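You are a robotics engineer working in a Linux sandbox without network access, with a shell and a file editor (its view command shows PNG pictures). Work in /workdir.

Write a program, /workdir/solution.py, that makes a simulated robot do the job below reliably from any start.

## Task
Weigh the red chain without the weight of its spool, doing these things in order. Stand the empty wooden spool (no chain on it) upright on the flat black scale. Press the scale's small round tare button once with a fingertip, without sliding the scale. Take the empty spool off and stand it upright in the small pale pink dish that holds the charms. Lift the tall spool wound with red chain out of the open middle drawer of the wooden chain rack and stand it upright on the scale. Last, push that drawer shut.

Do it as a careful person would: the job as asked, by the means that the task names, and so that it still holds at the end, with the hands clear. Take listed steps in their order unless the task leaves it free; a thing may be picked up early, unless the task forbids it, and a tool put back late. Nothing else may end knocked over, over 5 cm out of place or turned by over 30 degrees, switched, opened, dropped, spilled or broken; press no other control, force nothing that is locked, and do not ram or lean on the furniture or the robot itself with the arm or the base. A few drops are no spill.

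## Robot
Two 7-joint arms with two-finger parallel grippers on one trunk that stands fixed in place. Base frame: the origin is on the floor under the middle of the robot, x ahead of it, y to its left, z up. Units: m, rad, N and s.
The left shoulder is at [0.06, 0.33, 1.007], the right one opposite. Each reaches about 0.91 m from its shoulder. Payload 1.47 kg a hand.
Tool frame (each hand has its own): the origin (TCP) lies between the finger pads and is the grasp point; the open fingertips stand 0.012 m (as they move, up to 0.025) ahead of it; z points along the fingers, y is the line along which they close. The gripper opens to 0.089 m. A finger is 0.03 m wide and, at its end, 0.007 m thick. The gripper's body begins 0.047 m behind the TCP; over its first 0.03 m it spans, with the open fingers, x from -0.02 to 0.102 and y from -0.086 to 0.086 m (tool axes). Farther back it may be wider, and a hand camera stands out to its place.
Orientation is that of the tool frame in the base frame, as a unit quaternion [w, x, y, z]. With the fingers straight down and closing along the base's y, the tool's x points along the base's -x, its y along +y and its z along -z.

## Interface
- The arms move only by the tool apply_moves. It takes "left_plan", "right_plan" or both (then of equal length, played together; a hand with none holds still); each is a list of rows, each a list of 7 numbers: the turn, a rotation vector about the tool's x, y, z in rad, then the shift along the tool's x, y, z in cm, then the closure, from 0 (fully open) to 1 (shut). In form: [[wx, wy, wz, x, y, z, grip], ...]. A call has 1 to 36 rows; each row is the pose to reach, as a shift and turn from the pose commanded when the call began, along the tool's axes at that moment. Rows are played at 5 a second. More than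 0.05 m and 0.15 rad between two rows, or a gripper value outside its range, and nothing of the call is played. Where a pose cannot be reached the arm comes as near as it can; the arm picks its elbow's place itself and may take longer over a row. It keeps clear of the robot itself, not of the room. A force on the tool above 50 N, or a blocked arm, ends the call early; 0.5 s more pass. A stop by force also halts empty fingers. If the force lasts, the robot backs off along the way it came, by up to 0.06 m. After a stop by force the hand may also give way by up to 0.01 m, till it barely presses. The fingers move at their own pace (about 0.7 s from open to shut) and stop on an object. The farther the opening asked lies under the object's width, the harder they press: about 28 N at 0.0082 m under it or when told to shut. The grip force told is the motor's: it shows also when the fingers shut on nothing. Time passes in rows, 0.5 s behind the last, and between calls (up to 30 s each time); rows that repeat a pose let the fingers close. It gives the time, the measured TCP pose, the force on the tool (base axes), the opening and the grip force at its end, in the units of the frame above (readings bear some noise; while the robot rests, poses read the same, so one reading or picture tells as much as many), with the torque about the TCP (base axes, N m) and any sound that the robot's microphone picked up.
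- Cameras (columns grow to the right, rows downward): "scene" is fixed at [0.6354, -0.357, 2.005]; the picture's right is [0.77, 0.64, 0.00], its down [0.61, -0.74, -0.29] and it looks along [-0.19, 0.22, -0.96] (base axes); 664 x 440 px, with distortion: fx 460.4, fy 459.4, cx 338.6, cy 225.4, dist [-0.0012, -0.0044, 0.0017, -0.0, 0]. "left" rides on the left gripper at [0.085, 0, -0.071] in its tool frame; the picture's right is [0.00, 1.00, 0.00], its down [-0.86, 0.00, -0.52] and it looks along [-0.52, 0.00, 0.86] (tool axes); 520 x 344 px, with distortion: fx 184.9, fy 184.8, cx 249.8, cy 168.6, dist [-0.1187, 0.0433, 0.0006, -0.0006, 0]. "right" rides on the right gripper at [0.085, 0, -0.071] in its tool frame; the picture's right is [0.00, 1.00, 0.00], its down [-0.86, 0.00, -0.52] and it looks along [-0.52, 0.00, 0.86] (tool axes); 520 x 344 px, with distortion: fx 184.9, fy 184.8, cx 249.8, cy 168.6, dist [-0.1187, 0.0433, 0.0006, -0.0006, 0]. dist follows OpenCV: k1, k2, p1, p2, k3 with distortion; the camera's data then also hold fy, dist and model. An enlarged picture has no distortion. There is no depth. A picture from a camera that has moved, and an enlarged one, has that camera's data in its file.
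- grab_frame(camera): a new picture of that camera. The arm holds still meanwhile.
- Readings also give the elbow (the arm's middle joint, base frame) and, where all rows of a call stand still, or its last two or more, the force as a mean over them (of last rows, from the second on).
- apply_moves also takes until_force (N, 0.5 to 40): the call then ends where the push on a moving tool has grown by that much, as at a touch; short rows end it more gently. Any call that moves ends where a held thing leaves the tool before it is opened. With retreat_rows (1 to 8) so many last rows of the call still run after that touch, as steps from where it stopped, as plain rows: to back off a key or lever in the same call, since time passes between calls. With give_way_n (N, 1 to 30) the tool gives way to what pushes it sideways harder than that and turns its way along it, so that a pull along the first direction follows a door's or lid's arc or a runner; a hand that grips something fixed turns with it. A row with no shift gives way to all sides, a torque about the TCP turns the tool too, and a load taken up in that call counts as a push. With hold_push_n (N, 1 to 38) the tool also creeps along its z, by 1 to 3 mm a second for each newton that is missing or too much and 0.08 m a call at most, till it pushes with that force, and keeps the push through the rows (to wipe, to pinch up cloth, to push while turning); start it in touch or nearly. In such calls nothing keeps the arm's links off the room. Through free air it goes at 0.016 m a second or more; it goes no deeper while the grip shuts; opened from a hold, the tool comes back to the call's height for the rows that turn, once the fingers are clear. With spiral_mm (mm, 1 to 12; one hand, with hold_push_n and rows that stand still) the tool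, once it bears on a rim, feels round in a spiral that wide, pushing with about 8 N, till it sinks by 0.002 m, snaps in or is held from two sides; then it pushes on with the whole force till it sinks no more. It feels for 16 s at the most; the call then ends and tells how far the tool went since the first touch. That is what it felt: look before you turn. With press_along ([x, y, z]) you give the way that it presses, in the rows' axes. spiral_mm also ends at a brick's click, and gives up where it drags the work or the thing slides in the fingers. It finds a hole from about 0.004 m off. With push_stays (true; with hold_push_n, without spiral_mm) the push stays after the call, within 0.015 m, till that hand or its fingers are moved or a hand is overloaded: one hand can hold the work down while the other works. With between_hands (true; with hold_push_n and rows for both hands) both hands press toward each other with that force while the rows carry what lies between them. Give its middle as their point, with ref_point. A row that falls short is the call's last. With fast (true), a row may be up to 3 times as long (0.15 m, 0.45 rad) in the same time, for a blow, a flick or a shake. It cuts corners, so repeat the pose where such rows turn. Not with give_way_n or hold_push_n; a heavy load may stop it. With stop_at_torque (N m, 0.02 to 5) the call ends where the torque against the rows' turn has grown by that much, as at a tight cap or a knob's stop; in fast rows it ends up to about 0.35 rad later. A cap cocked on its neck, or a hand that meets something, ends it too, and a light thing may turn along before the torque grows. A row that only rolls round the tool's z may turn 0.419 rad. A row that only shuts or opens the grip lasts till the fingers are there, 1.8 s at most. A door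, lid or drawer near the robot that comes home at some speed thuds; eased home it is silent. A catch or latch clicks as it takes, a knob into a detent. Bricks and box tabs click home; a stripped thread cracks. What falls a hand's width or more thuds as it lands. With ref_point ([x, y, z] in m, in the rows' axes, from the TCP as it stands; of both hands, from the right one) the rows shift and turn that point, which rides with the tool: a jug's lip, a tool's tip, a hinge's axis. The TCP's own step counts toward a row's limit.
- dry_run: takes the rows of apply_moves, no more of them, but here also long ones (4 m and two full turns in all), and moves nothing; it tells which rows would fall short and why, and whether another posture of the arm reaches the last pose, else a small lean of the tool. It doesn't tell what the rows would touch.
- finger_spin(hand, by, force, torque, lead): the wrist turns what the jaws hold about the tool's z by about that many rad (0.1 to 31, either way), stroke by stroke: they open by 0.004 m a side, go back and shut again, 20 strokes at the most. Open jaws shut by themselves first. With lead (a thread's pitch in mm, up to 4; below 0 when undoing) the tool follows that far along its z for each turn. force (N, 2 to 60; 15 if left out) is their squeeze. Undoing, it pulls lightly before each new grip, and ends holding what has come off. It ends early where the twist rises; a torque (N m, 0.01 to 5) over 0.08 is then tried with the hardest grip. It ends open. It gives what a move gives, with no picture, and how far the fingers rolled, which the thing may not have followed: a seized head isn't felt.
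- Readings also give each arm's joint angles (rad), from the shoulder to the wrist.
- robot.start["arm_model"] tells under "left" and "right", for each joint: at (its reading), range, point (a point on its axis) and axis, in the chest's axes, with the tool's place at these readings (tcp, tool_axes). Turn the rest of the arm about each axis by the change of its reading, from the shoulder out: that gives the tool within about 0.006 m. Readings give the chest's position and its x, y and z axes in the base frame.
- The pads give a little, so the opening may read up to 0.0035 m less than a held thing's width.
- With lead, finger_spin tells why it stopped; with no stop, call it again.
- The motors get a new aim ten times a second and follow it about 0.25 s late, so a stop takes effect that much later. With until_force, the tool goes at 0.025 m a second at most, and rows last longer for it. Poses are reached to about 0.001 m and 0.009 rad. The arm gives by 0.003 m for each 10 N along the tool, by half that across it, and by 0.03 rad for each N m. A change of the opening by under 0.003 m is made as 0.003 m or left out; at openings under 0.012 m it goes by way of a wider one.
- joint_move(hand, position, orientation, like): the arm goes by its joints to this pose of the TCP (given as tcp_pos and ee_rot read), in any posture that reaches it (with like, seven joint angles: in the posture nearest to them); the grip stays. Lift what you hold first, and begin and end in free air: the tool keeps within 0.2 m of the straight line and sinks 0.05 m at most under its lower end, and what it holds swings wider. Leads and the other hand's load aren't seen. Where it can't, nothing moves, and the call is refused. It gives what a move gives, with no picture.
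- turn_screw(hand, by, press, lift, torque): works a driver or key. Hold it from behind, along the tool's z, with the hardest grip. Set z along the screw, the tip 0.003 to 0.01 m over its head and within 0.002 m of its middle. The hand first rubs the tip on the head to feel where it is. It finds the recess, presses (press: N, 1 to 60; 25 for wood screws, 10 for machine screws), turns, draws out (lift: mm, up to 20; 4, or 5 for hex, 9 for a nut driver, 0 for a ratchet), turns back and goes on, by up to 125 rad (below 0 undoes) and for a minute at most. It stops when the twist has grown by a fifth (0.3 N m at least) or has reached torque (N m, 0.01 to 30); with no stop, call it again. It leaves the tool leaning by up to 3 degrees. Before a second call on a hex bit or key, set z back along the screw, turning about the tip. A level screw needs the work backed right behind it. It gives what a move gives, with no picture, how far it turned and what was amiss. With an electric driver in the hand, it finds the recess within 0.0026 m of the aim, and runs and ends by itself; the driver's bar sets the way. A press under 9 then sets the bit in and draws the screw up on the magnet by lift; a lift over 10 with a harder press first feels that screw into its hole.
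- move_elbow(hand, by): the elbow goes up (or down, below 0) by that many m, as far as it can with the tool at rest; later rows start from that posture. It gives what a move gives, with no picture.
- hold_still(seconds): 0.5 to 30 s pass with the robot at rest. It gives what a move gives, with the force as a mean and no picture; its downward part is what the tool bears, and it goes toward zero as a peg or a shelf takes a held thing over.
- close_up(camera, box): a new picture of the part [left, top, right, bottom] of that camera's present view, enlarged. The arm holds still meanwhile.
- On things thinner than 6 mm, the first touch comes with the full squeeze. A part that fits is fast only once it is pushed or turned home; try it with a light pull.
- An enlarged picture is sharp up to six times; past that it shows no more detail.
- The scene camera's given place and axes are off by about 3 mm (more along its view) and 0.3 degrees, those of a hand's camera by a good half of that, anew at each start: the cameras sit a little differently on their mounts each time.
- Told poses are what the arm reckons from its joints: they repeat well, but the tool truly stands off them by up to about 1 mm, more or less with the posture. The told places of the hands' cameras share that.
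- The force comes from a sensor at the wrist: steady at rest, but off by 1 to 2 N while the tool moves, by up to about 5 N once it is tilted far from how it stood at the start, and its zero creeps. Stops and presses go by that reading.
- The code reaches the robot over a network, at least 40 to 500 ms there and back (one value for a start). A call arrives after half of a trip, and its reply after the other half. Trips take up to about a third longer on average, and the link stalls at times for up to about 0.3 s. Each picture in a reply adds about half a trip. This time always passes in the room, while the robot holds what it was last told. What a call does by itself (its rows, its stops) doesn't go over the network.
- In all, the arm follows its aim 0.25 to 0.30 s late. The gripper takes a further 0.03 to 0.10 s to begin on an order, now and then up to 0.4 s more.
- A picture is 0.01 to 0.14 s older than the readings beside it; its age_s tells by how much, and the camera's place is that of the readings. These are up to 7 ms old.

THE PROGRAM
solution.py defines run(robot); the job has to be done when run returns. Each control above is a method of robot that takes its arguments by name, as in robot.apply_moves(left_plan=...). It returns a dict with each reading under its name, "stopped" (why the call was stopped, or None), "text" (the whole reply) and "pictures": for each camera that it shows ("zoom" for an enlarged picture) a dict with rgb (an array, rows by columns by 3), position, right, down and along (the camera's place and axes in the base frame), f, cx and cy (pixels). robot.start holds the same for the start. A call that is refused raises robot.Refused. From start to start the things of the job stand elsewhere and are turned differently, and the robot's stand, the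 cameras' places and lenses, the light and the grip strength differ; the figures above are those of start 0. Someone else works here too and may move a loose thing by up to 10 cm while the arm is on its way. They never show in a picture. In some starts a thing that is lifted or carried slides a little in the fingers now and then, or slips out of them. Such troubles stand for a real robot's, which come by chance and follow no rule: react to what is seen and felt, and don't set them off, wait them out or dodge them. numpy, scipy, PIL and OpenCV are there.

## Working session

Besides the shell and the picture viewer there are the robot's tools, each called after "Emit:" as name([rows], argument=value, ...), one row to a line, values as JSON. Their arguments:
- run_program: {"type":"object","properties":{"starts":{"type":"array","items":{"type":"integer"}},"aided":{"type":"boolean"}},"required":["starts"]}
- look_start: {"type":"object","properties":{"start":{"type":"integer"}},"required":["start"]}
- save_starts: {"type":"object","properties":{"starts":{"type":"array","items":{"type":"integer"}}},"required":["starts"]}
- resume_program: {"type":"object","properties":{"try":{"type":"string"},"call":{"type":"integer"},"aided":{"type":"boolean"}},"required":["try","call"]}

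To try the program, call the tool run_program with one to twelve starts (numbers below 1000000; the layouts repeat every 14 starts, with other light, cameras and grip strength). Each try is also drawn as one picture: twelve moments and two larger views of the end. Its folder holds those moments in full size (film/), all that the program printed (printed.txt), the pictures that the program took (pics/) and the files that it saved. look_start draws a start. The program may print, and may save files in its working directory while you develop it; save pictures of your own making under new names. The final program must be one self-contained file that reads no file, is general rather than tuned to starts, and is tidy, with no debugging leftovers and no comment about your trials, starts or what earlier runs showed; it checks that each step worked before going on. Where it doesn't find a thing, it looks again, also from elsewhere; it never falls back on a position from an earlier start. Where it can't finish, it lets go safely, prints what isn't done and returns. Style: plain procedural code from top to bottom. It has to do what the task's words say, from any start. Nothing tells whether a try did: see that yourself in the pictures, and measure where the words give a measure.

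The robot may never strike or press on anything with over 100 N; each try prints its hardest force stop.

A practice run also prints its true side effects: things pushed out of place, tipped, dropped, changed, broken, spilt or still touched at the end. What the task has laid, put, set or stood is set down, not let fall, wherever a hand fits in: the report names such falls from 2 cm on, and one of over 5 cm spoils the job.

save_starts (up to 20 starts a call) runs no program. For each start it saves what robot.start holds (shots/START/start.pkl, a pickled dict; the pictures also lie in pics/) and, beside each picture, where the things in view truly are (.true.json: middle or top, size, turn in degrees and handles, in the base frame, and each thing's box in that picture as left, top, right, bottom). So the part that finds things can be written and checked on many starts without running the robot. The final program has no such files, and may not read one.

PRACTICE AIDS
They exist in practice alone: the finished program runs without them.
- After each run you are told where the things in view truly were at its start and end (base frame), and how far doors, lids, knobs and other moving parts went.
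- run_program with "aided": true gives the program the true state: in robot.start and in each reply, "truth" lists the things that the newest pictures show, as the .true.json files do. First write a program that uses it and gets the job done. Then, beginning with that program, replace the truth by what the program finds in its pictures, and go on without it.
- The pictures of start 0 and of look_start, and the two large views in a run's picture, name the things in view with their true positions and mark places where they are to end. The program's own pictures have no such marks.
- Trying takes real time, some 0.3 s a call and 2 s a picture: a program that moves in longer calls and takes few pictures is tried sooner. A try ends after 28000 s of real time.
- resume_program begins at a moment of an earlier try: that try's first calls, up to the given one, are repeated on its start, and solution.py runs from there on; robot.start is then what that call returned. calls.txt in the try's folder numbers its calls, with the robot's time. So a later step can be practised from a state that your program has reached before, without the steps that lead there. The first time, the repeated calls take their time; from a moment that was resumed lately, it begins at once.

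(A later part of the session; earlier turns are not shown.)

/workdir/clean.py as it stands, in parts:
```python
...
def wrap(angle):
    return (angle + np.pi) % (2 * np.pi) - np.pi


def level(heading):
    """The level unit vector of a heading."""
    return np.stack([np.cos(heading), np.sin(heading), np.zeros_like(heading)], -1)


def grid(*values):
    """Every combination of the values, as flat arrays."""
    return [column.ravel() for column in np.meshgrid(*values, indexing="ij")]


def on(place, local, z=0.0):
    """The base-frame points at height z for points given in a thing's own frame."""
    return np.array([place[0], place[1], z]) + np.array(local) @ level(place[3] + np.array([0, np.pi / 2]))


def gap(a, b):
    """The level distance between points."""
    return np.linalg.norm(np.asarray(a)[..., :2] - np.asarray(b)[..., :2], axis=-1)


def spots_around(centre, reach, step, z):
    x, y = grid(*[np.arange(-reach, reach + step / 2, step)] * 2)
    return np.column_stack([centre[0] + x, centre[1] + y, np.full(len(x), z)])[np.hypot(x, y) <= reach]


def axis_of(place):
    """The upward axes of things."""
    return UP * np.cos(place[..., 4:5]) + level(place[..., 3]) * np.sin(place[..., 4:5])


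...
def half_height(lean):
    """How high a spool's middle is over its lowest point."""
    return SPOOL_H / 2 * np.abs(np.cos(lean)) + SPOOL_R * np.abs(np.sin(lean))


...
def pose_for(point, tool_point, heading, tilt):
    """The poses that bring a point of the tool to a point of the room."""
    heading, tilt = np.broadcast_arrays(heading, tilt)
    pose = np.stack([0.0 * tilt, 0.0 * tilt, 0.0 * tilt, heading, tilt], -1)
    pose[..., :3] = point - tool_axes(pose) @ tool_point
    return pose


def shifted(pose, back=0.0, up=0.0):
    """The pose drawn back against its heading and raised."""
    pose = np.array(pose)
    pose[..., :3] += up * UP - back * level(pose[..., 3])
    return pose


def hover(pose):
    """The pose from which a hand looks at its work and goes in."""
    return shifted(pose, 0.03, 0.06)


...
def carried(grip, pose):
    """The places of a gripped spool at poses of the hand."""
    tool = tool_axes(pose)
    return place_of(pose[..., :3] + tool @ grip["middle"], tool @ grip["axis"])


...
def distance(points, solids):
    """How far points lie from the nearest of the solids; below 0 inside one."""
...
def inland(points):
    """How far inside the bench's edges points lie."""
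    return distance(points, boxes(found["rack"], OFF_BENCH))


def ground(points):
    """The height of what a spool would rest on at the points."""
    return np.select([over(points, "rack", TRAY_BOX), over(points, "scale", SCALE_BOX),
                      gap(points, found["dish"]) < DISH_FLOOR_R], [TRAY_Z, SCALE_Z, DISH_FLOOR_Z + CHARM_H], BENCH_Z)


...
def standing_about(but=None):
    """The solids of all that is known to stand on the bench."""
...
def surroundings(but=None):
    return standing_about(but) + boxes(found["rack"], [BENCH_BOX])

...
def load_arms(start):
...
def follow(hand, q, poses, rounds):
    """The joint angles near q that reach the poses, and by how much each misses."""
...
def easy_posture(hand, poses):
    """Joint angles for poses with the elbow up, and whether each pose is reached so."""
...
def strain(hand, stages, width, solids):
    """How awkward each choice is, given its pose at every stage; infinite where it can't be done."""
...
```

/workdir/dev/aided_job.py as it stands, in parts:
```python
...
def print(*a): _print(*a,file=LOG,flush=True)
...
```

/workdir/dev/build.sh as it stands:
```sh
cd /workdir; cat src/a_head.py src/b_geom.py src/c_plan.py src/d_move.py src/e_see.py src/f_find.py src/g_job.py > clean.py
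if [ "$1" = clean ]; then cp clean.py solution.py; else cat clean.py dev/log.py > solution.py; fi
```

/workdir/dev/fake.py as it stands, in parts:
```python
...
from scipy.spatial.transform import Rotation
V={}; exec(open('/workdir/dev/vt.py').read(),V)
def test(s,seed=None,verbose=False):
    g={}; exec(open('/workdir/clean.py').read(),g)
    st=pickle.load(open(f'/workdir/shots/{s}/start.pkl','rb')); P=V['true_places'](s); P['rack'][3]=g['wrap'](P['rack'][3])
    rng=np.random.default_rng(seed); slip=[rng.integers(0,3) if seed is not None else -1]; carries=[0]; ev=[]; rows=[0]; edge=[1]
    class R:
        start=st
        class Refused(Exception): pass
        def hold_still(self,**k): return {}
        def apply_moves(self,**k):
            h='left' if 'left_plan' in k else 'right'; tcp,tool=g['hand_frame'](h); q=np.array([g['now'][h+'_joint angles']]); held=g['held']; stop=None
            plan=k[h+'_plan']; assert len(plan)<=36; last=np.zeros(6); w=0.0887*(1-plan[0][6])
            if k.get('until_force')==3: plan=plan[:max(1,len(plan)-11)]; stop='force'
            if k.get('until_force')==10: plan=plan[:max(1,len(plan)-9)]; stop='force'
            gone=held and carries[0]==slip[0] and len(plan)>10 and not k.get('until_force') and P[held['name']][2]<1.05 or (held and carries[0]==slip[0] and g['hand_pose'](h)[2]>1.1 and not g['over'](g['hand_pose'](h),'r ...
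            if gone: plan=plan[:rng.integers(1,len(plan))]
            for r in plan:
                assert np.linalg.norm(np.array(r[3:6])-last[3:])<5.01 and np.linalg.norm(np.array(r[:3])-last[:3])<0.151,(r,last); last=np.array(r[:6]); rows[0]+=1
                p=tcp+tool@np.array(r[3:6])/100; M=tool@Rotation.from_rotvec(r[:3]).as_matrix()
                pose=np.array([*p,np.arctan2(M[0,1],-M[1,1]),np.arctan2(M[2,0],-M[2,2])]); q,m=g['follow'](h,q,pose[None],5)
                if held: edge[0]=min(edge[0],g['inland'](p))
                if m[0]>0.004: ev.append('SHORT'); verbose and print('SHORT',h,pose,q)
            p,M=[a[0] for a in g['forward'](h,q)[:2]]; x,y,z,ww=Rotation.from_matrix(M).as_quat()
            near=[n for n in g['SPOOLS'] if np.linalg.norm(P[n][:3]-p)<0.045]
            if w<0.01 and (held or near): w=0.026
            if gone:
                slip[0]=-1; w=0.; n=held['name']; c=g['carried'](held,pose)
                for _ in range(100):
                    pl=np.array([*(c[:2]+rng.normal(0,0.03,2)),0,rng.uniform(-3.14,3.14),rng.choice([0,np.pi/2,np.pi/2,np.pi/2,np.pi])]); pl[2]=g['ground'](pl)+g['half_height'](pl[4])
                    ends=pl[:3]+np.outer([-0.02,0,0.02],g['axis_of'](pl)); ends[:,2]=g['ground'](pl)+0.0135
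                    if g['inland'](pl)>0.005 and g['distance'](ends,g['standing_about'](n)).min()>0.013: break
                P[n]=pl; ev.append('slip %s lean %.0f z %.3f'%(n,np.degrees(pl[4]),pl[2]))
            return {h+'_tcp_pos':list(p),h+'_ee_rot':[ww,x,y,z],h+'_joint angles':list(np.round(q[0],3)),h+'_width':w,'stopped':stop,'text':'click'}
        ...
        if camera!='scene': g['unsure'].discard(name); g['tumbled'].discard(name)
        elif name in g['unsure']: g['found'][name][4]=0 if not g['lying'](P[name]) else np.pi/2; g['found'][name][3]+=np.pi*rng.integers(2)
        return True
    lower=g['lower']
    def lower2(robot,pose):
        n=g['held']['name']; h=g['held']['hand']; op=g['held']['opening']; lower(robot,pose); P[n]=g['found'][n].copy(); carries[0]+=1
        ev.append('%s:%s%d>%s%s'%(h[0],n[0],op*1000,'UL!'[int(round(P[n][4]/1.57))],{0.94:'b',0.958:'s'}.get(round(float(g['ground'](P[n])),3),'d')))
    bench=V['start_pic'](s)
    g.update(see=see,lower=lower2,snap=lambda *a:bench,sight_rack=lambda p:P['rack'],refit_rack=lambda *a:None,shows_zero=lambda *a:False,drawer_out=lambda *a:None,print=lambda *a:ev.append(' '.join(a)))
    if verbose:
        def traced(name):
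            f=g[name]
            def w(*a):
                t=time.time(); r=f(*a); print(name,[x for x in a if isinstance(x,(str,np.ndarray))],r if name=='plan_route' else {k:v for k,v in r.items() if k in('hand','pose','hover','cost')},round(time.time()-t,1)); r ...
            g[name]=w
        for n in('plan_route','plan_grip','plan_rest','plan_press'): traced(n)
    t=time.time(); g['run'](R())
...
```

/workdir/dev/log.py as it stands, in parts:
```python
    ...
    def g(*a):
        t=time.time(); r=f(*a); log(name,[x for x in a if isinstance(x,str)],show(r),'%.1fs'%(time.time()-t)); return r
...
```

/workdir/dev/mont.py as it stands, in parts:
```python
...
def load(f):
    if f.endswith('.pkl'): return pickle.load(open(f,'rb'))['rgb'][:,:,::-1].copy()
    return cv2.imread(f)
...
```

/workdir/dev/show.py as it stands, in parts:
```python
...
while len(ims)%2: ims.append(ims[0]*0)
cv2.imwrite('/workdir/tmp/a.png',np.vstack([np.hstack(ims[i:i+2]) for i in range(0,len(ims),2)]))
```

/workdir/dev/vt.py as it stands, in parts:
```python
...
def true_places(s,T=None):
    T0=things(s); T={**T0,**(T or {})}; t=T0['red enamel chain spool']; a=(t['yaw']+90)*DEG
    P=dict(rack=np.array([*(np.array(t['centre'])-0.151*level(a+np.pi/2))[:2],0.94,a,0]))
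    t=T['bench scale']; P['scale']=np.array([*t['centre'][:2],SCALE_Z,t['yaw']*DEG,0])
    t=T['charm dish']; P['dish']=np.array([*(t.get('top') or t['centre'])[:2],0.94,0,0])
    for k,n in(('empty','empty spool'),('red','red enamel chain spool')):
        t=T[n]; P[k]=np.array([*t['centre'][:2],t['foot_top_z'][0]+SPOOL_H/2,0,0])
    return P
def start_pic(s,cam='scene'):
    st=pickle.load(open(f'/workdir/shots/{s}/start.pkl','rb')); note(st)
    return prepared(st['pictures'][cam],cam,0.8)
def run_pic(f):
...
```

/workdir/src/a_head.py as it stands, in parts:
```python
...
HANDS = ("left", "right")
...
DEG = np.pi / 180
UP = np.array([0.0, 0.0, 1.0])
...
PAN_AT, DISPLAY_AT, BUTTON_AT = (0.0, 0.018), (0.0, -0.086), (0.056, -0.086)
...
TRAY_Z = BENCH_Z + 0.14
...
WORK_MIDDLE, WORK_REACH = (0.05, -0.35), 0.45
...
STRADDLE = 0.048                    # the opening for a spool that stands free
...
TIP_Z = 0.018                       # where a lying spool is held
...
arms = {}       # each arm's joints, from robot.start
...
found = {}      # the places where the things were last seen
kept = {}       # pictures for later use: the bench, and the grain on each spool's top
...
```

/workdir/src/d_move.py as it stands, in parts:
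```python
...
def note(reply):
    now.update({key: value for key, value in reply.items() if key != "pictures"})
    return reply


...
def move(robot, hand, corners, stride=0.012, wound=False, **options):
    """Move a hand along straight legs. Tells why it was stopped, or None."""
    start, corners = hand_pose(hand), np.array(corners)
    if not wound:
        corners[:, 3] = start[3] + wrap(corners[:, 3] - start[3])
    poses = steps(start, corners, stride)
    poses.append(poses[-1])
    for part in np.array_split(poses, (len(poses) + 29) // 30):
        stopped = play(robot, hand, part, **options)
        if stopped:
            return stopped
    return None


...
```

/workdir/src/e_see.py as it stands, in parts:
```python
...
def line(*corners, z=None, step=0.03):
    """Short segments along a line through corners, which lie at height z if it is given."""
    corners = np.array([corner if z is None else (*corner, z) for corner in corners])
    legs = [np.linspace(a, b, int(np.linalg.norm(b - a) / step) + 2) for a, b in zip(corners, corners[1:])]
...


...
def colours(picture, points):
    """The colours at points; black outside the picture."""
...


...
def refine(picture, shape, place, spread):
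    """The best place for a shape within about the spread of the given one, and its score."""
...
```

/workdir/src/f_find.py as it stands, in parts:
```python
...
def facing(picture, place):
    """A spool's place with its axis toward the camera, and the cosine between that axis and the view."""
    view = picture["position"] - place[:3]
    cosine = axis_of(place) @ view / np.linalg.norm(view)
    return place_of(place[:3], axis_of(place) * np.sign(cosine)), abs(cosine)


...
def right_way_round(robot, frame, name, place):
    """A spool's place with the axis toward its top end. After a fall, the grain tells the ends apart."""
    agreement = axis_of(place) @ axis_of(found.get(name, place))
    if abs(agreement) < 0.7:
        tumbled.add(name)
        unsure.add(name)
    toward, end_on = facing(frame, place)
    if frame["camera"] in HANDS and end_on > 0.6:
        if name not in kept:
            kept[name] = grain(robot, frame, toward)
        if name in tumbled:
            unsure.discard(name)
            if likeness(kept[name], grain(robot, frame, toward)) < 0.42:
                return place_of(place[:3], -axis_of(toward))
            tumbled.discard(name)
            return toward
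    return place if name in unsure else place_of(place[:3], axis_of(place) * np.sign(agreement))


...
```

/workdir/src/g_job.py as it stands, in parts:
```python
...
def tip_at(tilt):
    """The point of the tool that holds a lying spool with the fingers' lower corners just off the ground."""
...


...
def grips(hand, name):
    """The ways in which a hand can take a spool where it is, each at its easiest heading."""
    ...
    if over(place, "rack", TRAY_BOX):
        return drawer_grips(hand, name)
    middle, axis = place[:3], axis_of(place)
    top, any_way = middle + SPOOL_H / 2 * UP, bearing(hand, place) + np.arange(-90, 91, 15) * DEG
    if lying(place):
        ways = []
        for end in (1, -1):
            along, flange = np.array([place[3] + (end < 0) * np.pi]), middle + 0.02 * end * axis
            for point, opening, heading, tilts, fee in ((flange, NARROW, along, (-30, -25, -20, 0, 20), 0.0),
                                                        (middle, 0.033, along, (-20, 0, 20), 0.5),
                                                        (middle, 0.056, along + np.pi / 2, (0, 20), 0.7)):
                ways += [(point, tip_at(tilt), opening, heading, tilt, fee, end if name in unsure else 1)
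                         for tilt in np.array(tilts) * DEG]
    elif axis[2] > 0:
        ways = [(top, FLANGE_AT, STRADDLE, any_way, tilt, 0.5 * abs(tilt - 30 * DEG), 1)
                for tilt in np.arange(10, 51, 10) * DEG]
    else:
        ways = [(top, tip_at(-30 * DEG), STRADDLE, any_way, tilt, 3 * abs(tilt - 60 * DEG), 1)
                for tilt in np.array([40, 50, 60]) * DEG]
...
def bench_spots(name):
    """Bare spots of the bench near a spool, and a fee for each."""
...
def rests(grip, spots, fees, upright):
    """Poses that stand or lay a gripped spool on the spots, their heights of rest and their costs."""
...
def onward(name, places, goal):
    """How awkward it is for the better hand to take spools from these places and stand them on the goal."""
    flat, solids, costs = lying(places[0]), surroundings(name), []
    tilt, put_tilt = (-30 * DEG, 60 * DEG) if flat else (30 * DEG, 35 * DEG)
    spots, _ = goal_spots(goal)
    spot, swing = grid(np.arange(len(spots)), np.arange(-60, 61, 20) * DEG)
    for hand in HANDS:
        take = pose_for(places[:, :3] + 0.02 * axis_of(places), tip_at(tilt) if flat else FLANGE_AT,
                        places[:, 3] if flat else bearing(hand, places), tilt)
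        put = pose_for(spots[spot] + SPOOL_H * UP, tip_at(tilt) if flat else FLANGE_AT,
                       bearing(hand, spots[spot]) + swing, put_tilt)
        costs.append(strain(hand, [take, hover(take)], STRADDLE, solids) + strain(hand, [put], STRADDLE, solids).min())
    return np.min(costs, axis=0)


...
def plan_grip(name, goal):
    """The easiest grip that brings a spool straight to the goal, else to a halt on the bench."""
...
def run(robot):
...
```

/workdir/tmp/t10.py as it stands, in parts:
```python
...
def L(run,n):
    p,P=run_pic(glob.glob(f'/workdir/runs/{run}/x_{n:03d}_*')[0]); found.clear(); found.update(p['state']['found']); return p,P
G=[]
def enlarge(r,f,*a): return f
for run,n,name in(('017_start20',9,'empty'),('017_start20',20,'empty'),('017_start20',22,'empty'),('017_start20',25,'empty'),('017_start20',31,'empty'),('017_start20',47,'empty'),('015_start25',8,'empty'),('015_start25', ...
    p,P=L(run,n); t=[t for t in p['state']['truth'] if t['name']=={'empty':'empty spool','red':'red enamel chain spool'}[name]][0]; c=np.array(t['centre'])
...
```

```bash
cd /workdir && sed -i 's/toward)) < 0.42/toward)) < 0.45/' src/f_find.py && cat > tmp/t11.py <<'E'
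exec(open('/workdir/dev/vt.py').read())
def L(run,n):
    p,P=run_pic(glob.glob(f'/workdir/runs/{run}/x_{n:03d}_*')[0]); found.clear(); found.update(p['state']['found']); return p,true_places(int(run.split('start')[1]))
p,P=L('017_start41',31); print(P['rack'],p['position']-P['rack'][:3])
pl,sc=refine(p,'drawer',P['rack'],(0.008,0.008,0,0.01,0)); print(pl,sc)
ims=[]
k=4000
y,x=np.meshgrid(np.arange(-0.01,0.29,1/k),np.arange(-0.1,0.1,1/k))
im=np.ascontiguousarray(colours(p,on(pl,np.stack([x,y],-1),TRAY_Z))[...,::-1]).astype(np.uint8)
for v in np.arange(-0.1,0.1,0.02): cv2.line(im,(0,int((v+.1)*k)),(20,int((v+.1)*k)),(0,255,0)); cv2.putText(im,'%d'%round(v*1000),(22,int((v+.1)*k)+4),0,0.45,(0,255,0))
for v in np.arange(0,0.29,0.02): cv2.line(im,(int((v+.01)*k),0),(int((v+.01)*k),15),(0,255,0)); cv2.putText(im,'%d'%round(v*1000),(int((v+.01)*k)-10,28),0,0.45,(0,255,0))
cv2.imwrite('/workdir/tmp/a.png',im)
E
OMP_NUM_THREADS=1 python tmp/t11.py
```

```text
[ 0.646 -0.049  0.94   0.     0.   ] [ 0.051 -0.115  1.103]
[ 0.647 -0.053  0.94  -0.     0.   ] 0.59641576
```

View /workdir/tmp/a.png

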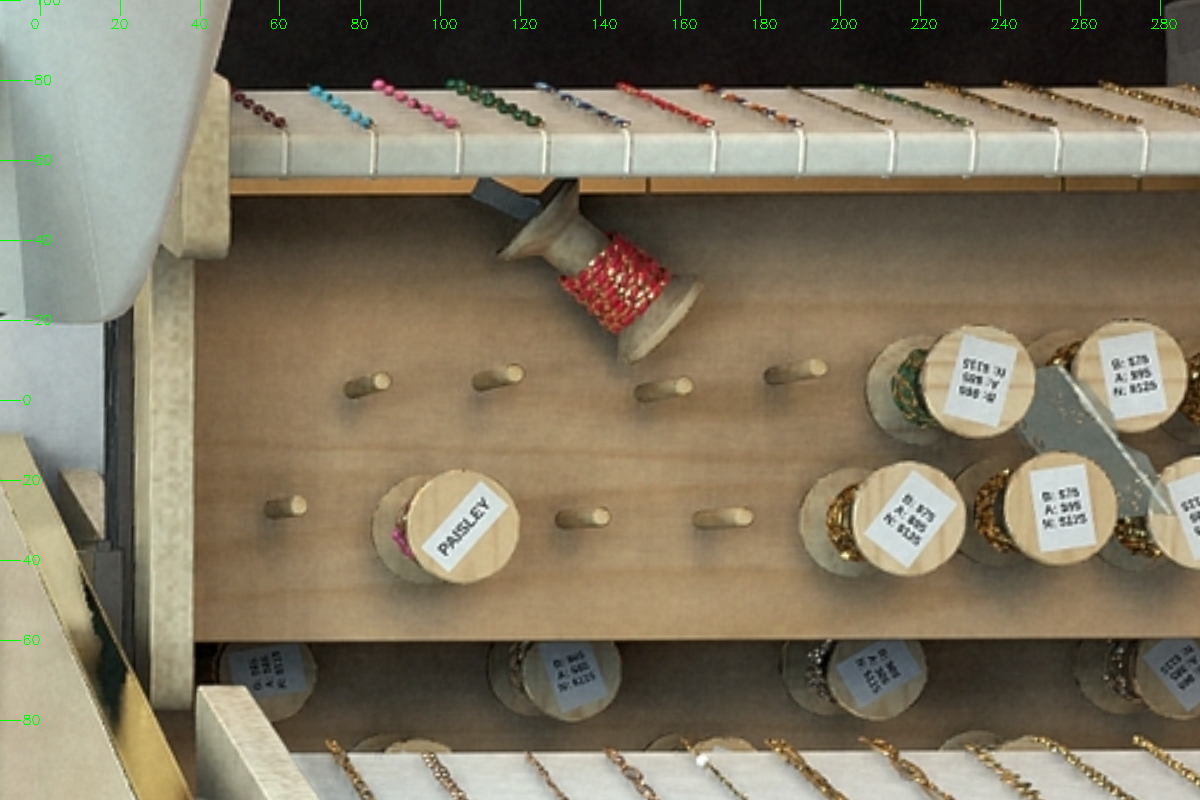

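```bash
cd /workdir && cat > tmp/t12.py <<'E'
exec(open('/workdir/dev/vt.py').read())
for s in range(14):
    st=pickle.load(open(f'/workdir/shots/{s}/start.pkl','rb')); note(st); load_arms(st); P=true_places(s); r=P['rack']; out=[]
    for hand in HANDS:
        pt=on(r,(-0.03,0.14),TRAY_Z+0.0135); tl=np.array([0,5,10,15,20,25])*DEG
        poses=pose_for(pt,np.array([0,0,TIP_Z]),r[3]+np.pi,tl); q,ok=easy_posture(hand,poses); q,m=follow(hand,q,poses,20)
        q2,m2=follow(hand,q,shifted(poses,0,0.085),20)
        out.append('%s q7 %.1f q4 %s | lifted %s'%(hand[0],q[0,6],' '.join('%.1f'%a if b<0.001 else '---' for a,b in zip(q[:,3],m)),' '.join('%.1f'%a if b<0.001 else '---' for a,b in zip(q2[:,3],m2))))
    print(s,r[:2],*out)
E
OMP_NUM_THREADS=1 python tmp/t12.py
```

```text
0 [0.596 0.001] l q7 -2.8 q4 1.3 1.2 1.0 0.7 --- --- | lifted 0.8 --- --- --- --- --- r q7 -2.4 q4 --- --- --- --- --- --- | lifted --- --- --- --- --- ---
1 [ 0.646 -0.099] l q7 -2.7 q4 --- --- --- --- --- --- | lifted --- --- --- --- --- --- r q7 -2.6 q4 --- --- --- --- --- --- | lifted --- --- --- --- --- ---
2 [ 0.696 -0.049] l q7 -2.8 q4 --- --- --- --- --- --- | lifted --- --- --- --- --- --- r q7 -2.5 q4 --- --- --- --- --- --- | lifted --- --- --- --- --- ---
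3 [0.596 0.201] l q7 3.0 q4 --- --- --- --- --- --- | lifted --- --- --- --- --- --- r q7 -2.2 q4 --- --- --- --- --- --- | lifted --- --- --- --- --- ---
4 [0.492 0.422] l q7 -2.9 q4 2.0 1.9 1.9 1.8 1.7 1.6 | lifted 1.7 1.6 1.5 1.4 1.3 1.2 r q7 -2.7 q4 --- --- --- --- --- --- | lifted --- --- --- --- --- ---
5 [0.596 0.101] l q7 -3.0 q4 1.5 1.3 1.2 1.0 0.7 --- | lifted 1.0 0.8 --- --- --- --- r q7 -2.3 q4 --- --- --- --- --- --- | lifted --- --- --- --- --- ---
6 [0.646 0.251] l q7 3.0 q4 1.2 1.0 0.7 --- --- --- | lifted --- --- --- --- --- --- r q7 -2.2 q4 --- --- --- --- --- --- | lifted --- --- --- --- --- ---
7 [0.596 0.201] l q7 3.0 q4 --- --- --- --- --- --- | lifted --- --- --- --- --- --- r q7 -2.2 q4 --- --- --- --- --- --- | lifted --- --- --- --- --- ---
8 [0.527 0.458] l q7 -2.9 q4 1.9 1.8 1.7 1.6 1.5 1.4 | lifted 1.5 1.4 1.3 1.2 1.1 0.9 r q7 -2.7 q4 --- --- --- --- --- --- | lifted --- --- --- --- --- ---
9 [0.492 0.351] l q7 -2.7 q4 2.1 2.0 2.0 1.9 1.8 1.8 | lifted 1.8 1.7 1.6 1.5 1.5 1.4 r q7 -2.7 q4 --- --- --- --- --- --- | lifted --- --- --- --- --- ---
10 [0.527 0.387] l q7 -2.7 q4 2.0 1.9 1.8 1.7 1.7 1.6 | lifted 1.6 1.6 1.5 1.4 1.3 1.2 r q7 -2.8 q4 --- --- --- --- --- --- | lifted --- --- --- --- --- ---
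11 [ 0.546 -0.049] l q7 -2.7 q4 1.4 1.3 1.2 1.0 0.8 --- | lifted 1.0 0.8 --- --- --- --- r q7 -2.4 q4 0.5 --- --- --- --- --- | lifted --- --- --- --- --- ---
12 [0.596 0.201] l q7 3.0 q4 --- --- --- --- --- --- | lifted --- --- --- --- --- --- r q7 -2.2 q4 --- --- --- --- --- --- | lifted --- --- --- --- --- ---
13 [ 0.646 -0.049] l q7 -2.7 q4 0.8 --- --- --- --- --- | lifted --- --- --- --- --- --- r q7 -2.5 q4 --- --- --- --- --- --- | lifted --- --- --- --- --- ---
```

```bash
cd /workdir && sh dev/build.sh; cd tmp; (OMP_NUM_THREADS=1 python ../dev/fake.py 0:1 1:2 2:3 3:4 4:5 5:6 6:7 0:15 1:16 2:17 > o1 2>&1 &  OMP_NUM_THREADS=1 python ../dev/fake.py 7:8 8:9 9:10 10:11 11:12 12:13 13:14 3:18 4:19 5:20 > o2 2>&1; wait); cut -c1-230 o1 o2
```

```text
0 1 r:e48>Us slip empty lean 0 z 0.979 r:e48>Ud l:r39>Us Done. | rows 546 edge 0.071 cpu 16
1 2 r:e48>Us r:e48>Ud slip red lean 90 z 0.953 r:r39>Us Done. | rows 659 edge 0.058 cpu 20
2 3 r:e48>Us r:e48>Ud slip red lean 0 z 0.979 r:r48>Us Done. | rows 634 edge 0.006 cpu 18
3 4 r:e48>Us r:e48>Ud slip red lean 90 z 0.971 l:r39>Us Done. | rows 639 edge 0.006 cpu 20
4 5 l:e48>Us l:e48>Ud slip red lean 180 z 0.979 Stopped: no hand can bring the red spool to the scale. Not done: stand the red spool on the scale, shut the drawer, check the spools. | rows 440 edge 0.027 cpu 15
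Traceback (most recent call last):
  File "/workdir/tmp/../dev/fake.py", line 60, in <module>
    if x!='-v': test(*map(int,x.split(':')),verbose=v)
                ~~~~^^^^^^^^^^^^^^^^^^^^^^^^^^^^^^^^^^
  File "/workdir/tmp/../dev/fake.py", line 55, in test
    t=time.time(); g['run'](R())
                   ~~~~~~~~^^^^^
  File "<string>", line 1341, in run
  File "<string>", line 1253, in bring
  File "<string>", line 1198, in pick
  File "<string>", line 1183, in close_in
  File "<string>", line 1174, in go_to
  File "<string>", line 480, in travel
  File "<string>", line 459, in move
  File "<string>", line 429, in play
  File "/workdir/tmp/../dev/fake.py", line 21, in apply_moves
    assert np.linalg.norm(np.array(r[3:6])-last[3:])<5.01 and np.linalg.norm(np.array(r[:3])-last[:3])<0.151,(r,last); last=np.array(r[:6]); rows[0]+=1
           ^^^^^^^^^^^^^^^^^^^^^^^^^^^^^^^^^^^^^^^^^^^^^^^^^^^^^^^^^^^^^^^^^^^^^^^^^^^^^^^^^^^^^^^^^^^^^^^^^
AssertionError: ([1.570796326794706, 9.314773518051602e-18, 2.7206990463509975, 0.6433012701956008, -1.957264796860338e-11, -0.3714101615175095, 0.560315670800451], array([-1.498,  0.001, -2.631,  0.706,  1.18 , -0.694]))
Traceback (most recent call last):
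  File "/workdir/tmp/../dev/fake.py", line 60, in <module>
    if x!='-v': test(*map(int,x.split(':')),verbose=v)
                ~~~~^^^^^^^^^^^^^^^^^^^^^^^^^^^^^^^^^^
  File "/workdir/tmp/../dev/fake.py", line 55, in test
    t=time.time(); g['run'](R())
                   ~~~~~~~~^^^^^
  File "<string>", line 1343, in run
  File "<string>", line 1253, in bring
  File "<string>", line 1198, in pick
  File "<string>", line 1183, in close_in
  File "<string>", line 1174, in go_to
  File "<string>", line 480, in travel
  File "<string>", line 459, in move
  File "<string>", line 429, in play
  File "/workdir/tmp/../dev/fake.py", line 21, in apply_moves
    assert np.linalg.norm(np.array(r[3:6])-last[3:])<5.01 and np.linalg.norm(np.array(r[:3])-last[:3])<0.151,(r,last); last=np.array(r[:6]); rows[0]+=1
           ^^^^^^^^^^^^^^^^^^^^^^^^^^^^^^^^^^^^^^^^^^^^^^^^^^^^^^^^^^^^^^^^^^^^^^^^^^^^^^^^^^^^^^^^^^^^^^^^^
AssertionError: ([-0.8131040107031957, -1.434002727464682e-14, -3.0345454797823552, 1.446410162035587, 2.914903105729913e-10, 0.04115427318800433, 0.560315670800451], array([ 0.755, -0.036,  2.954,  1.443, -1.221, -0.45 ]))
```

```bash
cd /workdir && cat > dev/ed.py <<'E'
def sub(p,*pairs):
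    p='/workdir/'+p; s=open(p).read()
    for a,b in pairs:
        assert s.count(a)==1,(p,a,s.count(a)); s=s.replace(a,b)
    open(p,'w').write(s)
def between(p,a,b,new):
    p='/workdir/'+p; s=open(p).read(); i=s.index(a); j=s.index(b,i) if b else len(s); open(p,'w').write(s[:i]+new+s[j:])
E
PYTHONPATH=dev python - <<'E'
from ed import *
sub('src/d_move.py',("""    for part in np.array_split(poses, (len(poses) + 29) // 30):""","""    longest = 30 if np.ptp(poses, axis=0)[3:].sum() < 2 else 16
    for part in np.array_split(poses, (len(poses) - 1) // longest + 1):"""))
sub('dev/fake.py',("slip=[rng.integers(0,3) if seed is not None else -1]","slip=[seed%3 if seed is not None else -1]"),
("rng.choice([0,np.pi/2,np.pi/2,np.pi/2,np.pi])","np.pi if seed>=300 else np.pi/2"),
("    t=time.time(); g['run'](R())","""    t=time.time()
    try: g['run'](R())
    except AssertionError as e: ev.append('ASSERT')"""),("ev.append(' '.join(a))","ev.append(' '.join(a)[:70])"))
E
sh dev/build.sh; cd tmp; A=""; B=""; for s in 0 1 2 3 4 5 6 7 8 9 10 11 12 13; do A="$A $s:$((s*3)) $s:$((300+s*3+s%2))"; B="$B $s:$((s*3+1)) $s:$((s*3+2))"; done
(OMP_NUM_THREADS=1 python ../dev/fake.py $A > o1 2>&1 &  OMP_NUM_THREADS=1 python ../dev/fake.py $B > o2 2>&1; wait) & sleep 575; cut -c1-200 o1 o2
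```

```text
0 0 slip empty lean 90 z 0.971 r:e39>Lb r:e39>Us r:e48>Ud l:r39>Us Done. | rows 686 edge 0.071 cpu 25
0 300 slip empty lean 180 z 0.961 r:e48>Lb r:e39>Us r:e48>Ud l:r39>Us Done. | rows 684 edge 0.071 cpu 26
1 3 slip empty lean 90 z 0.953 r:e33>Us r:e48>Ud l:r39>Ub r:r48>Us Done. | rows 799 edge 0.048 cpu 24
1 304 r:e48>Us slip empty lean 180 z 0.961 r:e48>Lb r:e39>Ud l:r39>Ub r:r48>Us Done. | rows 875 edge 0.057 cpu 31
2 6 slip empty lean 90 z 0.953 r:e39>Lb r:e39>Us r:e48>Ud l:r39>Us Done. | rows 749 edge 0.026 cpu 24
2 306 slip empty lean 180 z 0.961 r:e48>Lb r:e39>Us r:e48>Ud l:r39>Us Done. | rows 722 edge 0.026 cpu 23
3 9 slip empty lean 90 z 0.953 r:e39>Us r:e48>Ud l:r39>Us Done. | rows 617 edge 0.036 cpu 19
3 310 r:e48>Us slip empty lean 180 z 0.979 r:e48>Lb r:e39>Ud l:r39>Us Done. | rows 724 edge 0.030 cpu 23
4 12 slip empty lean 90 z 0.953 l:e56>Lb l:e39>Us l:e48>Ud l:r39>Us Done. | rows 673 edge 0.023 cpu 17
4 312 slip empty lean 180 z 0.961 Stopped: no hand can bring the empty spool to the scale. Not done: sta | rows 133 edge 0.027 cpu 7
5 15 slip empty lean 90 z 0.971 r:e33>Lb r:e39>Us r:e48>Ud l:r39>Us Done. | rows 681 edge 0.071 cpu 22
5 316 r:e48>Us slip empty lean 180 z 0.979 r:e48>Lb r:e39>Ud l:r39>Us Done. | rows 675 edge 0.071 cpu 24
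6 18 slip empty lean 90 z 0.971 l:e39>Us r:e48>Ud l:r39>Us Done. | rows 648 edge 0.058 cpu 17
6 318 slip empty lean 180 z 0.961 r:e48>Lb r:e39>Us r:e48>Ud l:r39>Us Done. | rows 730 edge 0.069 cpu 25
7 21 slip empty lean 90 z 0.953 r:e39>Us r:e48>Ud l:r39>Us Done. | rows 664 edge 0.059 cpu 19
7 322 l:e48>Us slip empty lean 180 z 0.979 l:e48>Lb r:e39>Ud l:r39>Us Done. | rows 801 edge 0.058 cpu 25
8 24 slip empty lean 90 z 0.953 Stopped: no hand can bring the empty spool to the scale. Not done: sta | rows 158 edge 0.080 cpu 8
8 324 slip empty lean 180 z 0.961 Stopped: no hand can bring the empty spool to the scale. Not done: sta | rows 128 edge 0.077 cpu 6
9 27 slip empty lean 90 z 0.953 l:e39>Lb r:e39>Us l:e48>Ud l:r39>Us Done. | rows 748 edge 0.025 cpu 19
9 328 l:e48>Us slip empty lean 180 z 0.979 l:e48>Lb r:e39>Ud l:r39>Us Done. | rows 705 edge 0.021 cpu 20
10 30 slip empty lean 90 z 0.953 Stopped: no hand can bring the empty spool to the scale. Not done: sta | rows 116 edge 0.089 cpu 4
10 330 slip empty lean 180 z 0.961 Stopped: no hand can bring the empty spool to the scale. Not done: sta | rows 132 edge 0.080 cpu 6
11 33 slip empty lean 90 z 0.971 r:e39>Us r:e48>Ud r:r39>Us Done. | rows 643 edge 0.071 cpu 17
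11 334 r:e48>Us slip empty lean 180 z 0.961 r:e48>Lb r:e39>Ud r:r39>Us Done. | rows 740 edge 0.071 cpu 22
12 36 slip empty lean 90 z 0.953 r:e39>Us r:e48>Ud l:r39>Ub r:r48>Us Done. | rows 727 edge 0.039 cpu 22
12 336 slip empty lean 180 z 0.961 r:e48>Lb r:e39>Us r:e48>Ud l:r39>Ub r:r48>Us Done. | rows 799 edge 0.039 cpu 30
13 39 slip empty lean 90 z 0.971 r:e56>Lb r:e39>Us r:e48>Ud l:r39>Ub r:r48>Us Done. | rows 835 edge 0.044 cpu 27
13 340 r:e48>Us slip empty lean 180 z 0.979 r:e48>Lb r:e39>Ud l:r39>Ub r:r48>Us Done. | rows 834 edge 0.044 cpu 25
0 1 r:e48>Us slip empty lean 90 z 0.971 r:e39>Ud l:r39>Us Done. | rows 583 edge 0.071 cpu 17
0 2 r:e48>Us r:e48>Ud slip red lean 90 z 0.971 r:r39>Us Done. | rows 617 edge 0.059 cpu 18
1 4 r:e48>Us slip empty lean 90 z 0.953 r:e39>Ud l:r39>Ub r:r48>Us Done. | rows 765 edge 0.057 cpu 23
1 5 r:e48>Us r:e48>Ud slip red lean 90 z 0.953 r:r39>Us Done. | rows 649 edge 0.049 cpu 19
2 7 r:e48>Us slip empty lean 90 z 0.953 r:e33>Ud l:r39>Us Done. | rows 653 edge 0.026 cpu 17
2 8 r:e48>Us r:e48>Ud slip red lean 90 z 0.971 r:r33>Us Done. | rows 689 edge 0.036 cpu 21
3 10 r:e48>Us slip empty lean 90 z 0.953 r:e39>Ud l:r39>Us Done. | rows 634 edge 0.030 cpu 18
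3 11 r:e48>Us r:e48>Ud slip red lean 90 z 0.953 Stopped: no hand can bring the red spool to the scale. Not done: stand | rows 413 edge 0.030 cpu 14
4 13 l:e48>Us slip empty lean 90 z 0.959 Stopped: no hand can bring the empty spool to the dish. Not done: stan | rows 295 edge 0.027 cpu 9
4 14 l:e48>Us l:e48>Ud slip red lean 90 z 0.971 l:r39>Lb l:r39>Us Done. | rows 710 edge 0.023 cpu 22
5 16 r:e48>Us slip empty lean 90 z 0.971 r:e56>Lb r:e39>Ud l:r39>Us Done. | rows 647 edge 0.071 cpu 22
5 17 r:e48>Us r:e48>Ud slip red lean 90 z 0.971 r:r56>Lb r:r39>Us Done. | rows 749 edge 0.071 cpu 25
6 19 l:e48>Us slip empty lean 90 z 0.953 Stopped: no hand can bring the empty spool to the dish. Not done: stan | rows 311 edge 0.069 cpu 8
6 20 l:e48>Us r:e48>Ud slip red lean 90 z 0.971 Stopped: no hand can bring the red spool to the scale. Not done: stand | rows 464 edge 0.069 cpu 11
7 22 l:e48>Us slip empty lean 90 z 0.953 r:e39>Ud l:r39>Us Done. | rows 653 edge 0.058 cpu 18
7 23 l:e48>Us r:e48>Ud slip red lean 90 z 0.953 l:r39>Us Done. | rows 681 edge 0.058 cpu 19
8 25 l:e48>Us slip empty lean 90 z 0.971 l:e56>Lb l:e39>Ud l:r39>Us Done. | rows 648 edge 0.032 cpu 20
8 26 l:e48>Us l:e48>Ud slip red lean 90 z 0.971 l:r33>Us Done. | rows 602 edge 0.015 cpu 15
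9 28 l:e48>Us slip empty lean 90 z 0.953 l:e39>Ud l:r39>Us Done. | rows 618 edge 0.021 cpu 16
9 29 l:e48>Us l:e48>Ud slip red lean 90 z 0.971 l:r39>Us Done. | rows 595 edge 0.021 cpu 16
10 31 l:e48>Us slip empty lean 90 z 0.953 Stopped: no hand can bring the empty spool to the dish. Not done: stan | rows 268 edge 0.075 cpu 8
10 32 l:e48>Us l:e48>Ud slip red lean 90 z 0.971 l:r39>Us Done. | rows 575 edge 0.036 cpu 14
11 34 r:e48>Us slip empty lean 90 z 0.971 r:e39>Lb r:e39>Ud r:r39>Us Done. | rows 735 edge 0.071 cpu 22
11 35 r:e48>Us r:e48>Ud slip red lean 90 z 0.971 Stopped: no hand can bring the red spool to the scale. Not done: stand | rows 427 edge 0.071 cpu 12
12 37 r:e48>Us slip empty lean 90 z 0.971 r:e39>Lb r:e39>Ud l:r39>Ub r:r48>Us Done. | rows 811 edge 0.066 cpu 26
12 38 r:e48>Us r:e48>Ud slip red lean 90 z 0.953 r:r39>Us Done. | rows 628 edge 0.039 cpu 18
13 40 r:e48>Us slip empty lean 90 z 0.953 r:e39>Lb r:e39>Ud l:r39>Ub r:r48>Us Done. | rows 832 edge 0.044 cpu 24
13 41 r:e48>Us r:e48>Ud slip red lean 90 z 0.971 r:r39>Lb r:r39>Us Done. | rows 760 edge 0.044 cpu 24
```

```bash
cd /workdir && cat > tmp/t13.py <<'E'
exec(open('/workdir/dev/vt.py').read())
# random fallen places along the carry lines; can the planner go on?
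def cases(s,n=10):
    st=pickle.load(open(f'/workdir/shots/{s}/start.pkl','rb')); note(st); load_arms(st); P=true_places(s); P['rack'][3]=wrap(P['rack'][3])
    kept.clear(); kept['bench']=start_pic(s); rng=np.random.default_rng(s)
    for k in range(n):
        found.clear(); found.update(P,drawer=P['rack']); del found['red']; pan=on(P['scale'],PAN_AT)
        name,goal,a,b=[('empty','scale',P['empty'][:3],pan),('empty','dish',pan,P['dish'][:3]),('red','scale',on(P['rack'],(0,-0.085)),pan)][k%3]
        if name=='red': found['empty']=np.array([*P['dish'][:2],0.967,0,0])
        while True:
            c=a+(b-a)*rng.uniform(0.2,1)+rng.normal(0,0.03,3); pl=np.array([*c[:2],0,rng.uniform(-3.14,3.14),np.pi if k==9 else np.pi/2]); pl[2]=ground(pl)+half_height(pl[4])
            ends=pl[:3]+np.outer([-0.01,0,0.01],axis_of(pl)); ends[:,2]=ground(pl)+0.0135
            if inland(pl)>0.005 and distance(ends,standing_about(name)).min()>0.013 and np.ptp(ground(ends))==0: break
        found[name]=pl; yield k,name,goal,pl
if __name__=='__main__':
  bad=0
  for s in map(int,sys.argv[1:]):
    for k,name,goal,pl in cases(s):
        try: plan_grip(name,goal)
        except Stuck:
            bad+=1; G=[g for h in HANDS for g in grips(h,name)]; r=found['rack']; loc=(pl[:2]-r[:2])@level(r[3]+np.array([0,np.pi/2]))[:,:2].T
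            print(s,k,name,goal,pl,'rack',loc,'dish %.3f free %.3f'%(gap(pl,found['dish']),distance(pl[:3]+0.004*UP,standing_about(name))),'reach',[round(float(gap(pl,arms[h]['point'][0])),2) for h in HANDS],[(g['hand'][0],g['opening']) for g in G],flush=True)
  print('bad',bad)
E
cd tmp; (OMP_NUM_THREADS=1 python t13.py 0 1 2 3 4 5 6 > o1 2>&1 &  OMP_NUM_THREADS=1 python t13.py 7 8 9 10 11 12 13 > o2 2>&1; wait); cut -c1-220 o1 o2
```

```text
1 6 empty scale [ 0.654 -0.463  0.953  2.134  1.571] rack [ 0.008 -0.364] dish 0.195 free 0.019 reach [0.99, 0.61] []
2 4 empty dish [ 0.793 -0.465  0.953 -2.483  1.571] rack [ 0.097 -0.416] dish 0.069 free 0.021 reach [1.08, 0.75] []
3 1 empty dish [ 0.862 -0.156  0.959 -1.302  1.571] rack [ 0.266 -0.357] dish 0.005 free 0.040 reach [0.94, 0.82] []
3 4 empty dish [ 0.805 -0.076  0.953 -0.666  1.571] rack [ 0.209 -0.277] dish 0.096 free 0.048 reach [0.85, 0.79] []
4 5 red scale [0.546 0.397 0.971 1.285 1.571] rack [ 0.02  -0.056] dish 0.356 free 0.017 reach [0.49, 0.87] [('l', 0.039)]
4 6 empty scale [ 0.674 -0.021  0.953 -1.033  1.571] rack [-0.184 -0.443] dish 0.083 free 0.035 reach [0.71, 0.69] [('l', 0.039), ('l', 0.033), ('l', 0.039), ('l', 0.039), ('l', 0.033)]
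4 9 empty scale [ 0.64   0.2    0.961 -1.351  3.142] rack [-0.052 -0.262] dish 0.147 free 0.024 reach [0.59, 0.79] [('l', 0.048), ('l', 0.048), ('l', 0.048), ('r', 0.048), ('r', 0.048), ('r', 0.048)]
5 5 red scale [ 0.799 -0.033  0.971  1.095  1.571] rack [ 0.203 -0.134] dish 0.253 free 0.017 reach [0.82, 0.8] []
5 7 empty dish [ 0.761 -0.22   0.953 -0.129  1.571] rack [ 0.165 -0.321] dish 0.079 free 0.013 reach [0.89, 0.71] []
6 3 empty scale [ 0.761  0.054  0.971 -1.136  1.571] rack [ 0.115 -0.197] dish 0.193 free 0.017 reach [0.75, 0.8] []
6 4 empty dish [0.816 0.016 0.953 2.955 1.571] rack [ 0.17  -0.235] dish 0.142 free 0.023 reach [0.82, 0.83] []
6 7 empty dish [0.798 0.046 0.971 1.21  1.571] rack [ 0.152 -0.205] dish 0.175 free 0.017 reach [0.79, 0.83] []
6 8 red scale [0.791 0.121 0.971 2.144 1.571] rack [ 0.145 -0.13 ] dish 0.250 free 0.017 reach [0.76, 0.86] []
bad 13
7 0 empty scale [ 0.754  0.099  0.971 -0.201  1.571] rack [ 0.158 -0.102] dish 0.282 free 0.017 reach [0.73, 0.82] []
7 1 empty dish [ 0.744 -0.023  0.953  0.029  1.571] rack [ 0.148 -0.224] dish 0.164 free 0.018 reach [0.77, 0.75] []
7 7 empty dish [ 0.683 -0.182  0.959  1.518  1.571] rack [ 0.087 -0.383] dish 0.018 free 0.028 reach [0.81, 0.64] []
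8 2 red scale [ 0.528  0.389  0.971 -2.536  1.571] rack [-0.048 -0.05 ] dish 0.337 free 0.017 reach [0.47, 0.86] []
8 4 empty dish [ 0.784  0.388  0.953 -1.406  1.571] rack [ 0.132 -0.231] dish 0.093 free 0.038 reach [0.73, 1.02] []
9 1 empty dish [0.803 0.085 0.953 3.035 1.571] rack [ 0.031 -0.408] dish 0.158 free 0.110 reach [0.78, 0.85] []
9 4 empty dish [ 0.829 -0.073  0.959 -2.576  1.571] rack [-0.061 -0.538] dish 0.015 free 0.030 reach [0.87, 0.81] []
9 8 red scale [0.637 0.365 0.971 0.595 1.571] rack [ 0.112 -0.092] dish 0.473 free 0.017 reach [0.58, 0.9] []
10 2 red scale [0.632 0.319 0.971 2.054 1.571] rack [ 0.026 -0.123] dish 0.359 free 0.017 reach [0.57, 0.86] [('l', 0.039), ('l', 0.033), ('l', 0.039), ('l', 0.039), ('l', 0.039), ('l', 0.039), ('l', 0.033)]
10 5 red scale [0.611 0.359 0.971 1.122 1.571] rack [ 0.039 -0.08 ] dish 0.403 free 0.017 reach [0.55, 0.88] [('l', 0.039), ('l', 0.039), ('l', 0.039)]
10 7 empty dish [0.667 0.182 0.953 0.466 1.571] rack [-0.045 -0.244] dish 0.218 free 0.034 reach [0.63, 0.79] [('l', 0.033), ('l', 0.033), ('l', 0.039), ('l', 0.039), ('l', 0.039), ('l', 0.039), ('l', 0.033), ('l', 0.033
10 9 empty scale [ 0.684  0.316  0.979 -0.271  3.142] rack [ 0.061 -0.162] dish 0.348 free 0.025 reach [0.62, 0.9] [('l', 0.048), ('l', 0.048), ('l', 0.048), ('r', 0.048)]
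13 3 empty scale [ 0.751 -0.118  0.971 -2.951  1.571] rack [ 0.105 -0.069] dish 0.297 free 0.017 reach [0.82, 0.72] []
bad 13
```

```bash
cd /workdir && PYTHONPATH=dev python - <<'E'
from ed import *
sub('src/g_job.py',("""(-30, -25, -20, 0, 20), 0.0),""","""(-30, -25, -20, 0, 20, 40), 0.0),"""),
("""(middle, 0.033, along, (-20, 0, 20), 0.5),""","""(middle, 0.033, along, (-20, 0, 20, 35, 50), 0.5),"""),
("""along + np.pi / 2, (0, 20), 0.7)):""","""along + np.pi / 2, (0, 20, 35, 50), 0.7)):"""),
("""        costs.append(strain(hand, [take, hover(take)], STRADDLE, solids) + strain(hand, [put], STRADDLE, solids).min())
""","""        putting = min(strain(hand, [put], STRADDLE, solids).min(), 8 if flat else np.inf)
        costs.append(strain(hand, [take, hover(take)], STRADDLE, solids) + putting)
"""))
E
cd tmp; (OMP_NUM_THREADS=1 python t13.py 0 1 2 3 4 5 6 > o1 2>&1 &  OMP_NUM_THREADS=1 python t13.py 7 8 9 10 11 12 13 > o2 2>&1; wait); cut -c1-220 o1 o2
```

```text
1 6 empty scale [ 0.654 -0.463  0.953  2.134  1.571] rack [ 0.008 -0.364] dish 0.195 free 0.019 reach [0.99, 0.61] []
2 4 empty dish [ 0.793 -0.465  0.953 -2.483  1.571] rack [ 0.097 -0.416] dish 0.069 free 0.021 reach [1.08, 0.75] []
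4 5 red scale [0.546 0.397 0.971 1.285 1.571] rack [ 0.02  -0.056] dish 0.356 free 0.017 reach [0.49, 0.87] [('l', 0.039), ('l', 0.033), ('l', 0.033), ('l', 0.039), ('r', 0.033)]
4 6 empty scale [ 0.674 -0.021  0.953 -1.033  1.571] rack [-0.184 -0.443] dish 0.083 free 0.035 reach [0.71, 0.69] [('l', 0.039), ('l', 0.039), ('l', 0.033), ('l', 0.033), ('l', 0.033), ('l', 0.039), ('l', 0.039), ('l', 
4 9 empty scale [ 0.64   0.2    0.961 -1.351  3.142] rack [-0.052 -0.262] dish 0.147 free 0.024 reach [0.59, 0.79] [('l', 0.048), ('l', 0.048), ('l', 0.048), ('r', 0.048), ('r', 0.048), ('r', 0.048)]
5 7 empty dish [ 0.761 -0.22   0.953 -0.129  1.571] rack [ 0.165 -0.321] dish 0.079 free 0.013 reach [0.89, 0.71] []
bad 6
8 4 empty dish [ 0.784  0.388  0.953 -1.406  1.571] rack [ 0.132 -0.231] dish 0.093 free 0.038 reach [0.73, 1.02] []
9 8 red scale [0.637 0.365 0.971 0.595 1.571] rack [ 0.112 -0.092] dish 0.473 free 0.017 reach [0.58, 0.9] []
10 5 red scale [0.611 0.359 0.971 1.122 1.571] rack [ 0.039 -0.08 ] dish 0.403 free 0.017 reach [0.55, 0.88] [('l', 0.039), ('l', 0.033), ('l', 0.033), ('l', 0.039), ('l', 0.039), ('l', 0.039), ('r', 0.033)]
10 7 empty dish [0.667 0.182 0.953 0.466 1.571] rack [-0.045 -0.244] dish 0.218 free 0.034 reach [0.63, 0.79] [('l', 0.033), ('l', 0.033), ('l', 0.033), ('l', 0.033), ('l', 0.039), ('l', 0.039), ('l', 0.039), ('l', 0.039
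10 9 empty scale [ 0.684  0.316  0.979 -0.271  3.142] rack [ 0.061 -0.162] dish 0.348 free 0.025 reach [0.62, 0.9] [('l', 0.048), ('l', 0.048), ('l', 0.048), ('r', 0.048)]
13 3 empty scale [ 0.751 -0.118  0.971 -2.951  1.571] rack [ 0.105 -0.069] dish 0.297 free 0.017 reach [0.82, 0.72] []
bad 6
```

```bash
cd /workdir/tmp && cat > t14.py <<'E'
__name__='x'; exec(open('t13.py').read())
for s,kk in((4,6),(4,9),(10,7),(10,5)):
    for k,name,goal,pl in cases(s):
        if k!=kk: continue
        sp,fees=bench_spots(name); d=np.min([gap(sp,arms[h]['point'][0]) for h in HANDS],0); print(s,k,'spots',np.isfinite(fees).sum(),'reach',np.sort(d[np.isfinite(fees)])[[0,5,20]], 'scale',gap(found['scale'],arms['left']['point'][0]))
        for g in [g for h in HANDS for g in grips(h,name)][:4]:
            poses,hs,cost=rests(g,sp,fees,False); ok=np.isfinite(cost); pls=carried(g,poses[ok]); pls[:,4]=np.pi/2; pls[:,2]=0.9535
            print('  ',g['hand'],g['opening'],ok.sum(),np.isfinite(onward(name,pls,goal)).sum() if ok.any() else None)
        for tilt in(-30,-25,-20,-10):
            sp=spots_around(on(found['rack'],WORK_MIDDLE),0.34,0.025,0.9535); sp=sp[(inland(sp)>0.02)&(distance(sp,standing_about(name))>0.025)]; i,h=grid(np.arange(len(sp)),np.arange(0,360,30)*DEG); n=[]
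            for hand in HANDS:
                take=pose_for(sp[i],tip_at(tilt*DEG),h,tilt*DEG); c=strain(hand,[take,hover(take)],0.039,surroundings(name)); n.append(int(np.isfinite(c).sum()))
            print('   tilt',tilt,n)
E
OMP_NUM_THREADS=1 python t14.py
```

```text
4 6 spots 90 reach [0.714 0.732 0.762] scale 0.5270911116685615
   left 0.039 176 0
   left 0.039 514 0
   left 0.033 275 0
   left 0.033 504 0
   tilt -30 [210, 60]
   tilt -25 [166, 44]
   tilt -20 [127, 27]
   tilt -10 [86, 4]
4 9 spots 90 reach [0.655 0.7   0.733] scale 0.5270911116685615
   left 0.048 73 0
   left 0.048 123 0
   left 0.048 120 0
   right 0.048 0 None
   tilt -30 [210, 60]
   tilt -25 [166, 44]
   tilt -20 [127, 27]
   tilt -10 [86, 4]
10 7 spots 90 reach [0.695 0.743 0.798] scale 0.5930826333657055
   left 0.033 4 0
   left 0.033 114 0
   left 0.033 233 0
   left 0.033 407 0
   tilt -30 [122, 39]
   tilt -25 [93, 25]
   tilt -20 [73, 17]
   tilt -10 [39, 8]
10 5 spots 90 reach [0.672 0.716 0.769] scale 0.5930826333657055
   left 0.039 252 0
   left 0.033 252 0
   left 0.033 408 0
   left 0.039 23 0
   tilt -30 [120, 36]
   tilt -25 [93, 23]
   tilt -20 [73, 16]
   tilt -10 [39, 8]
```

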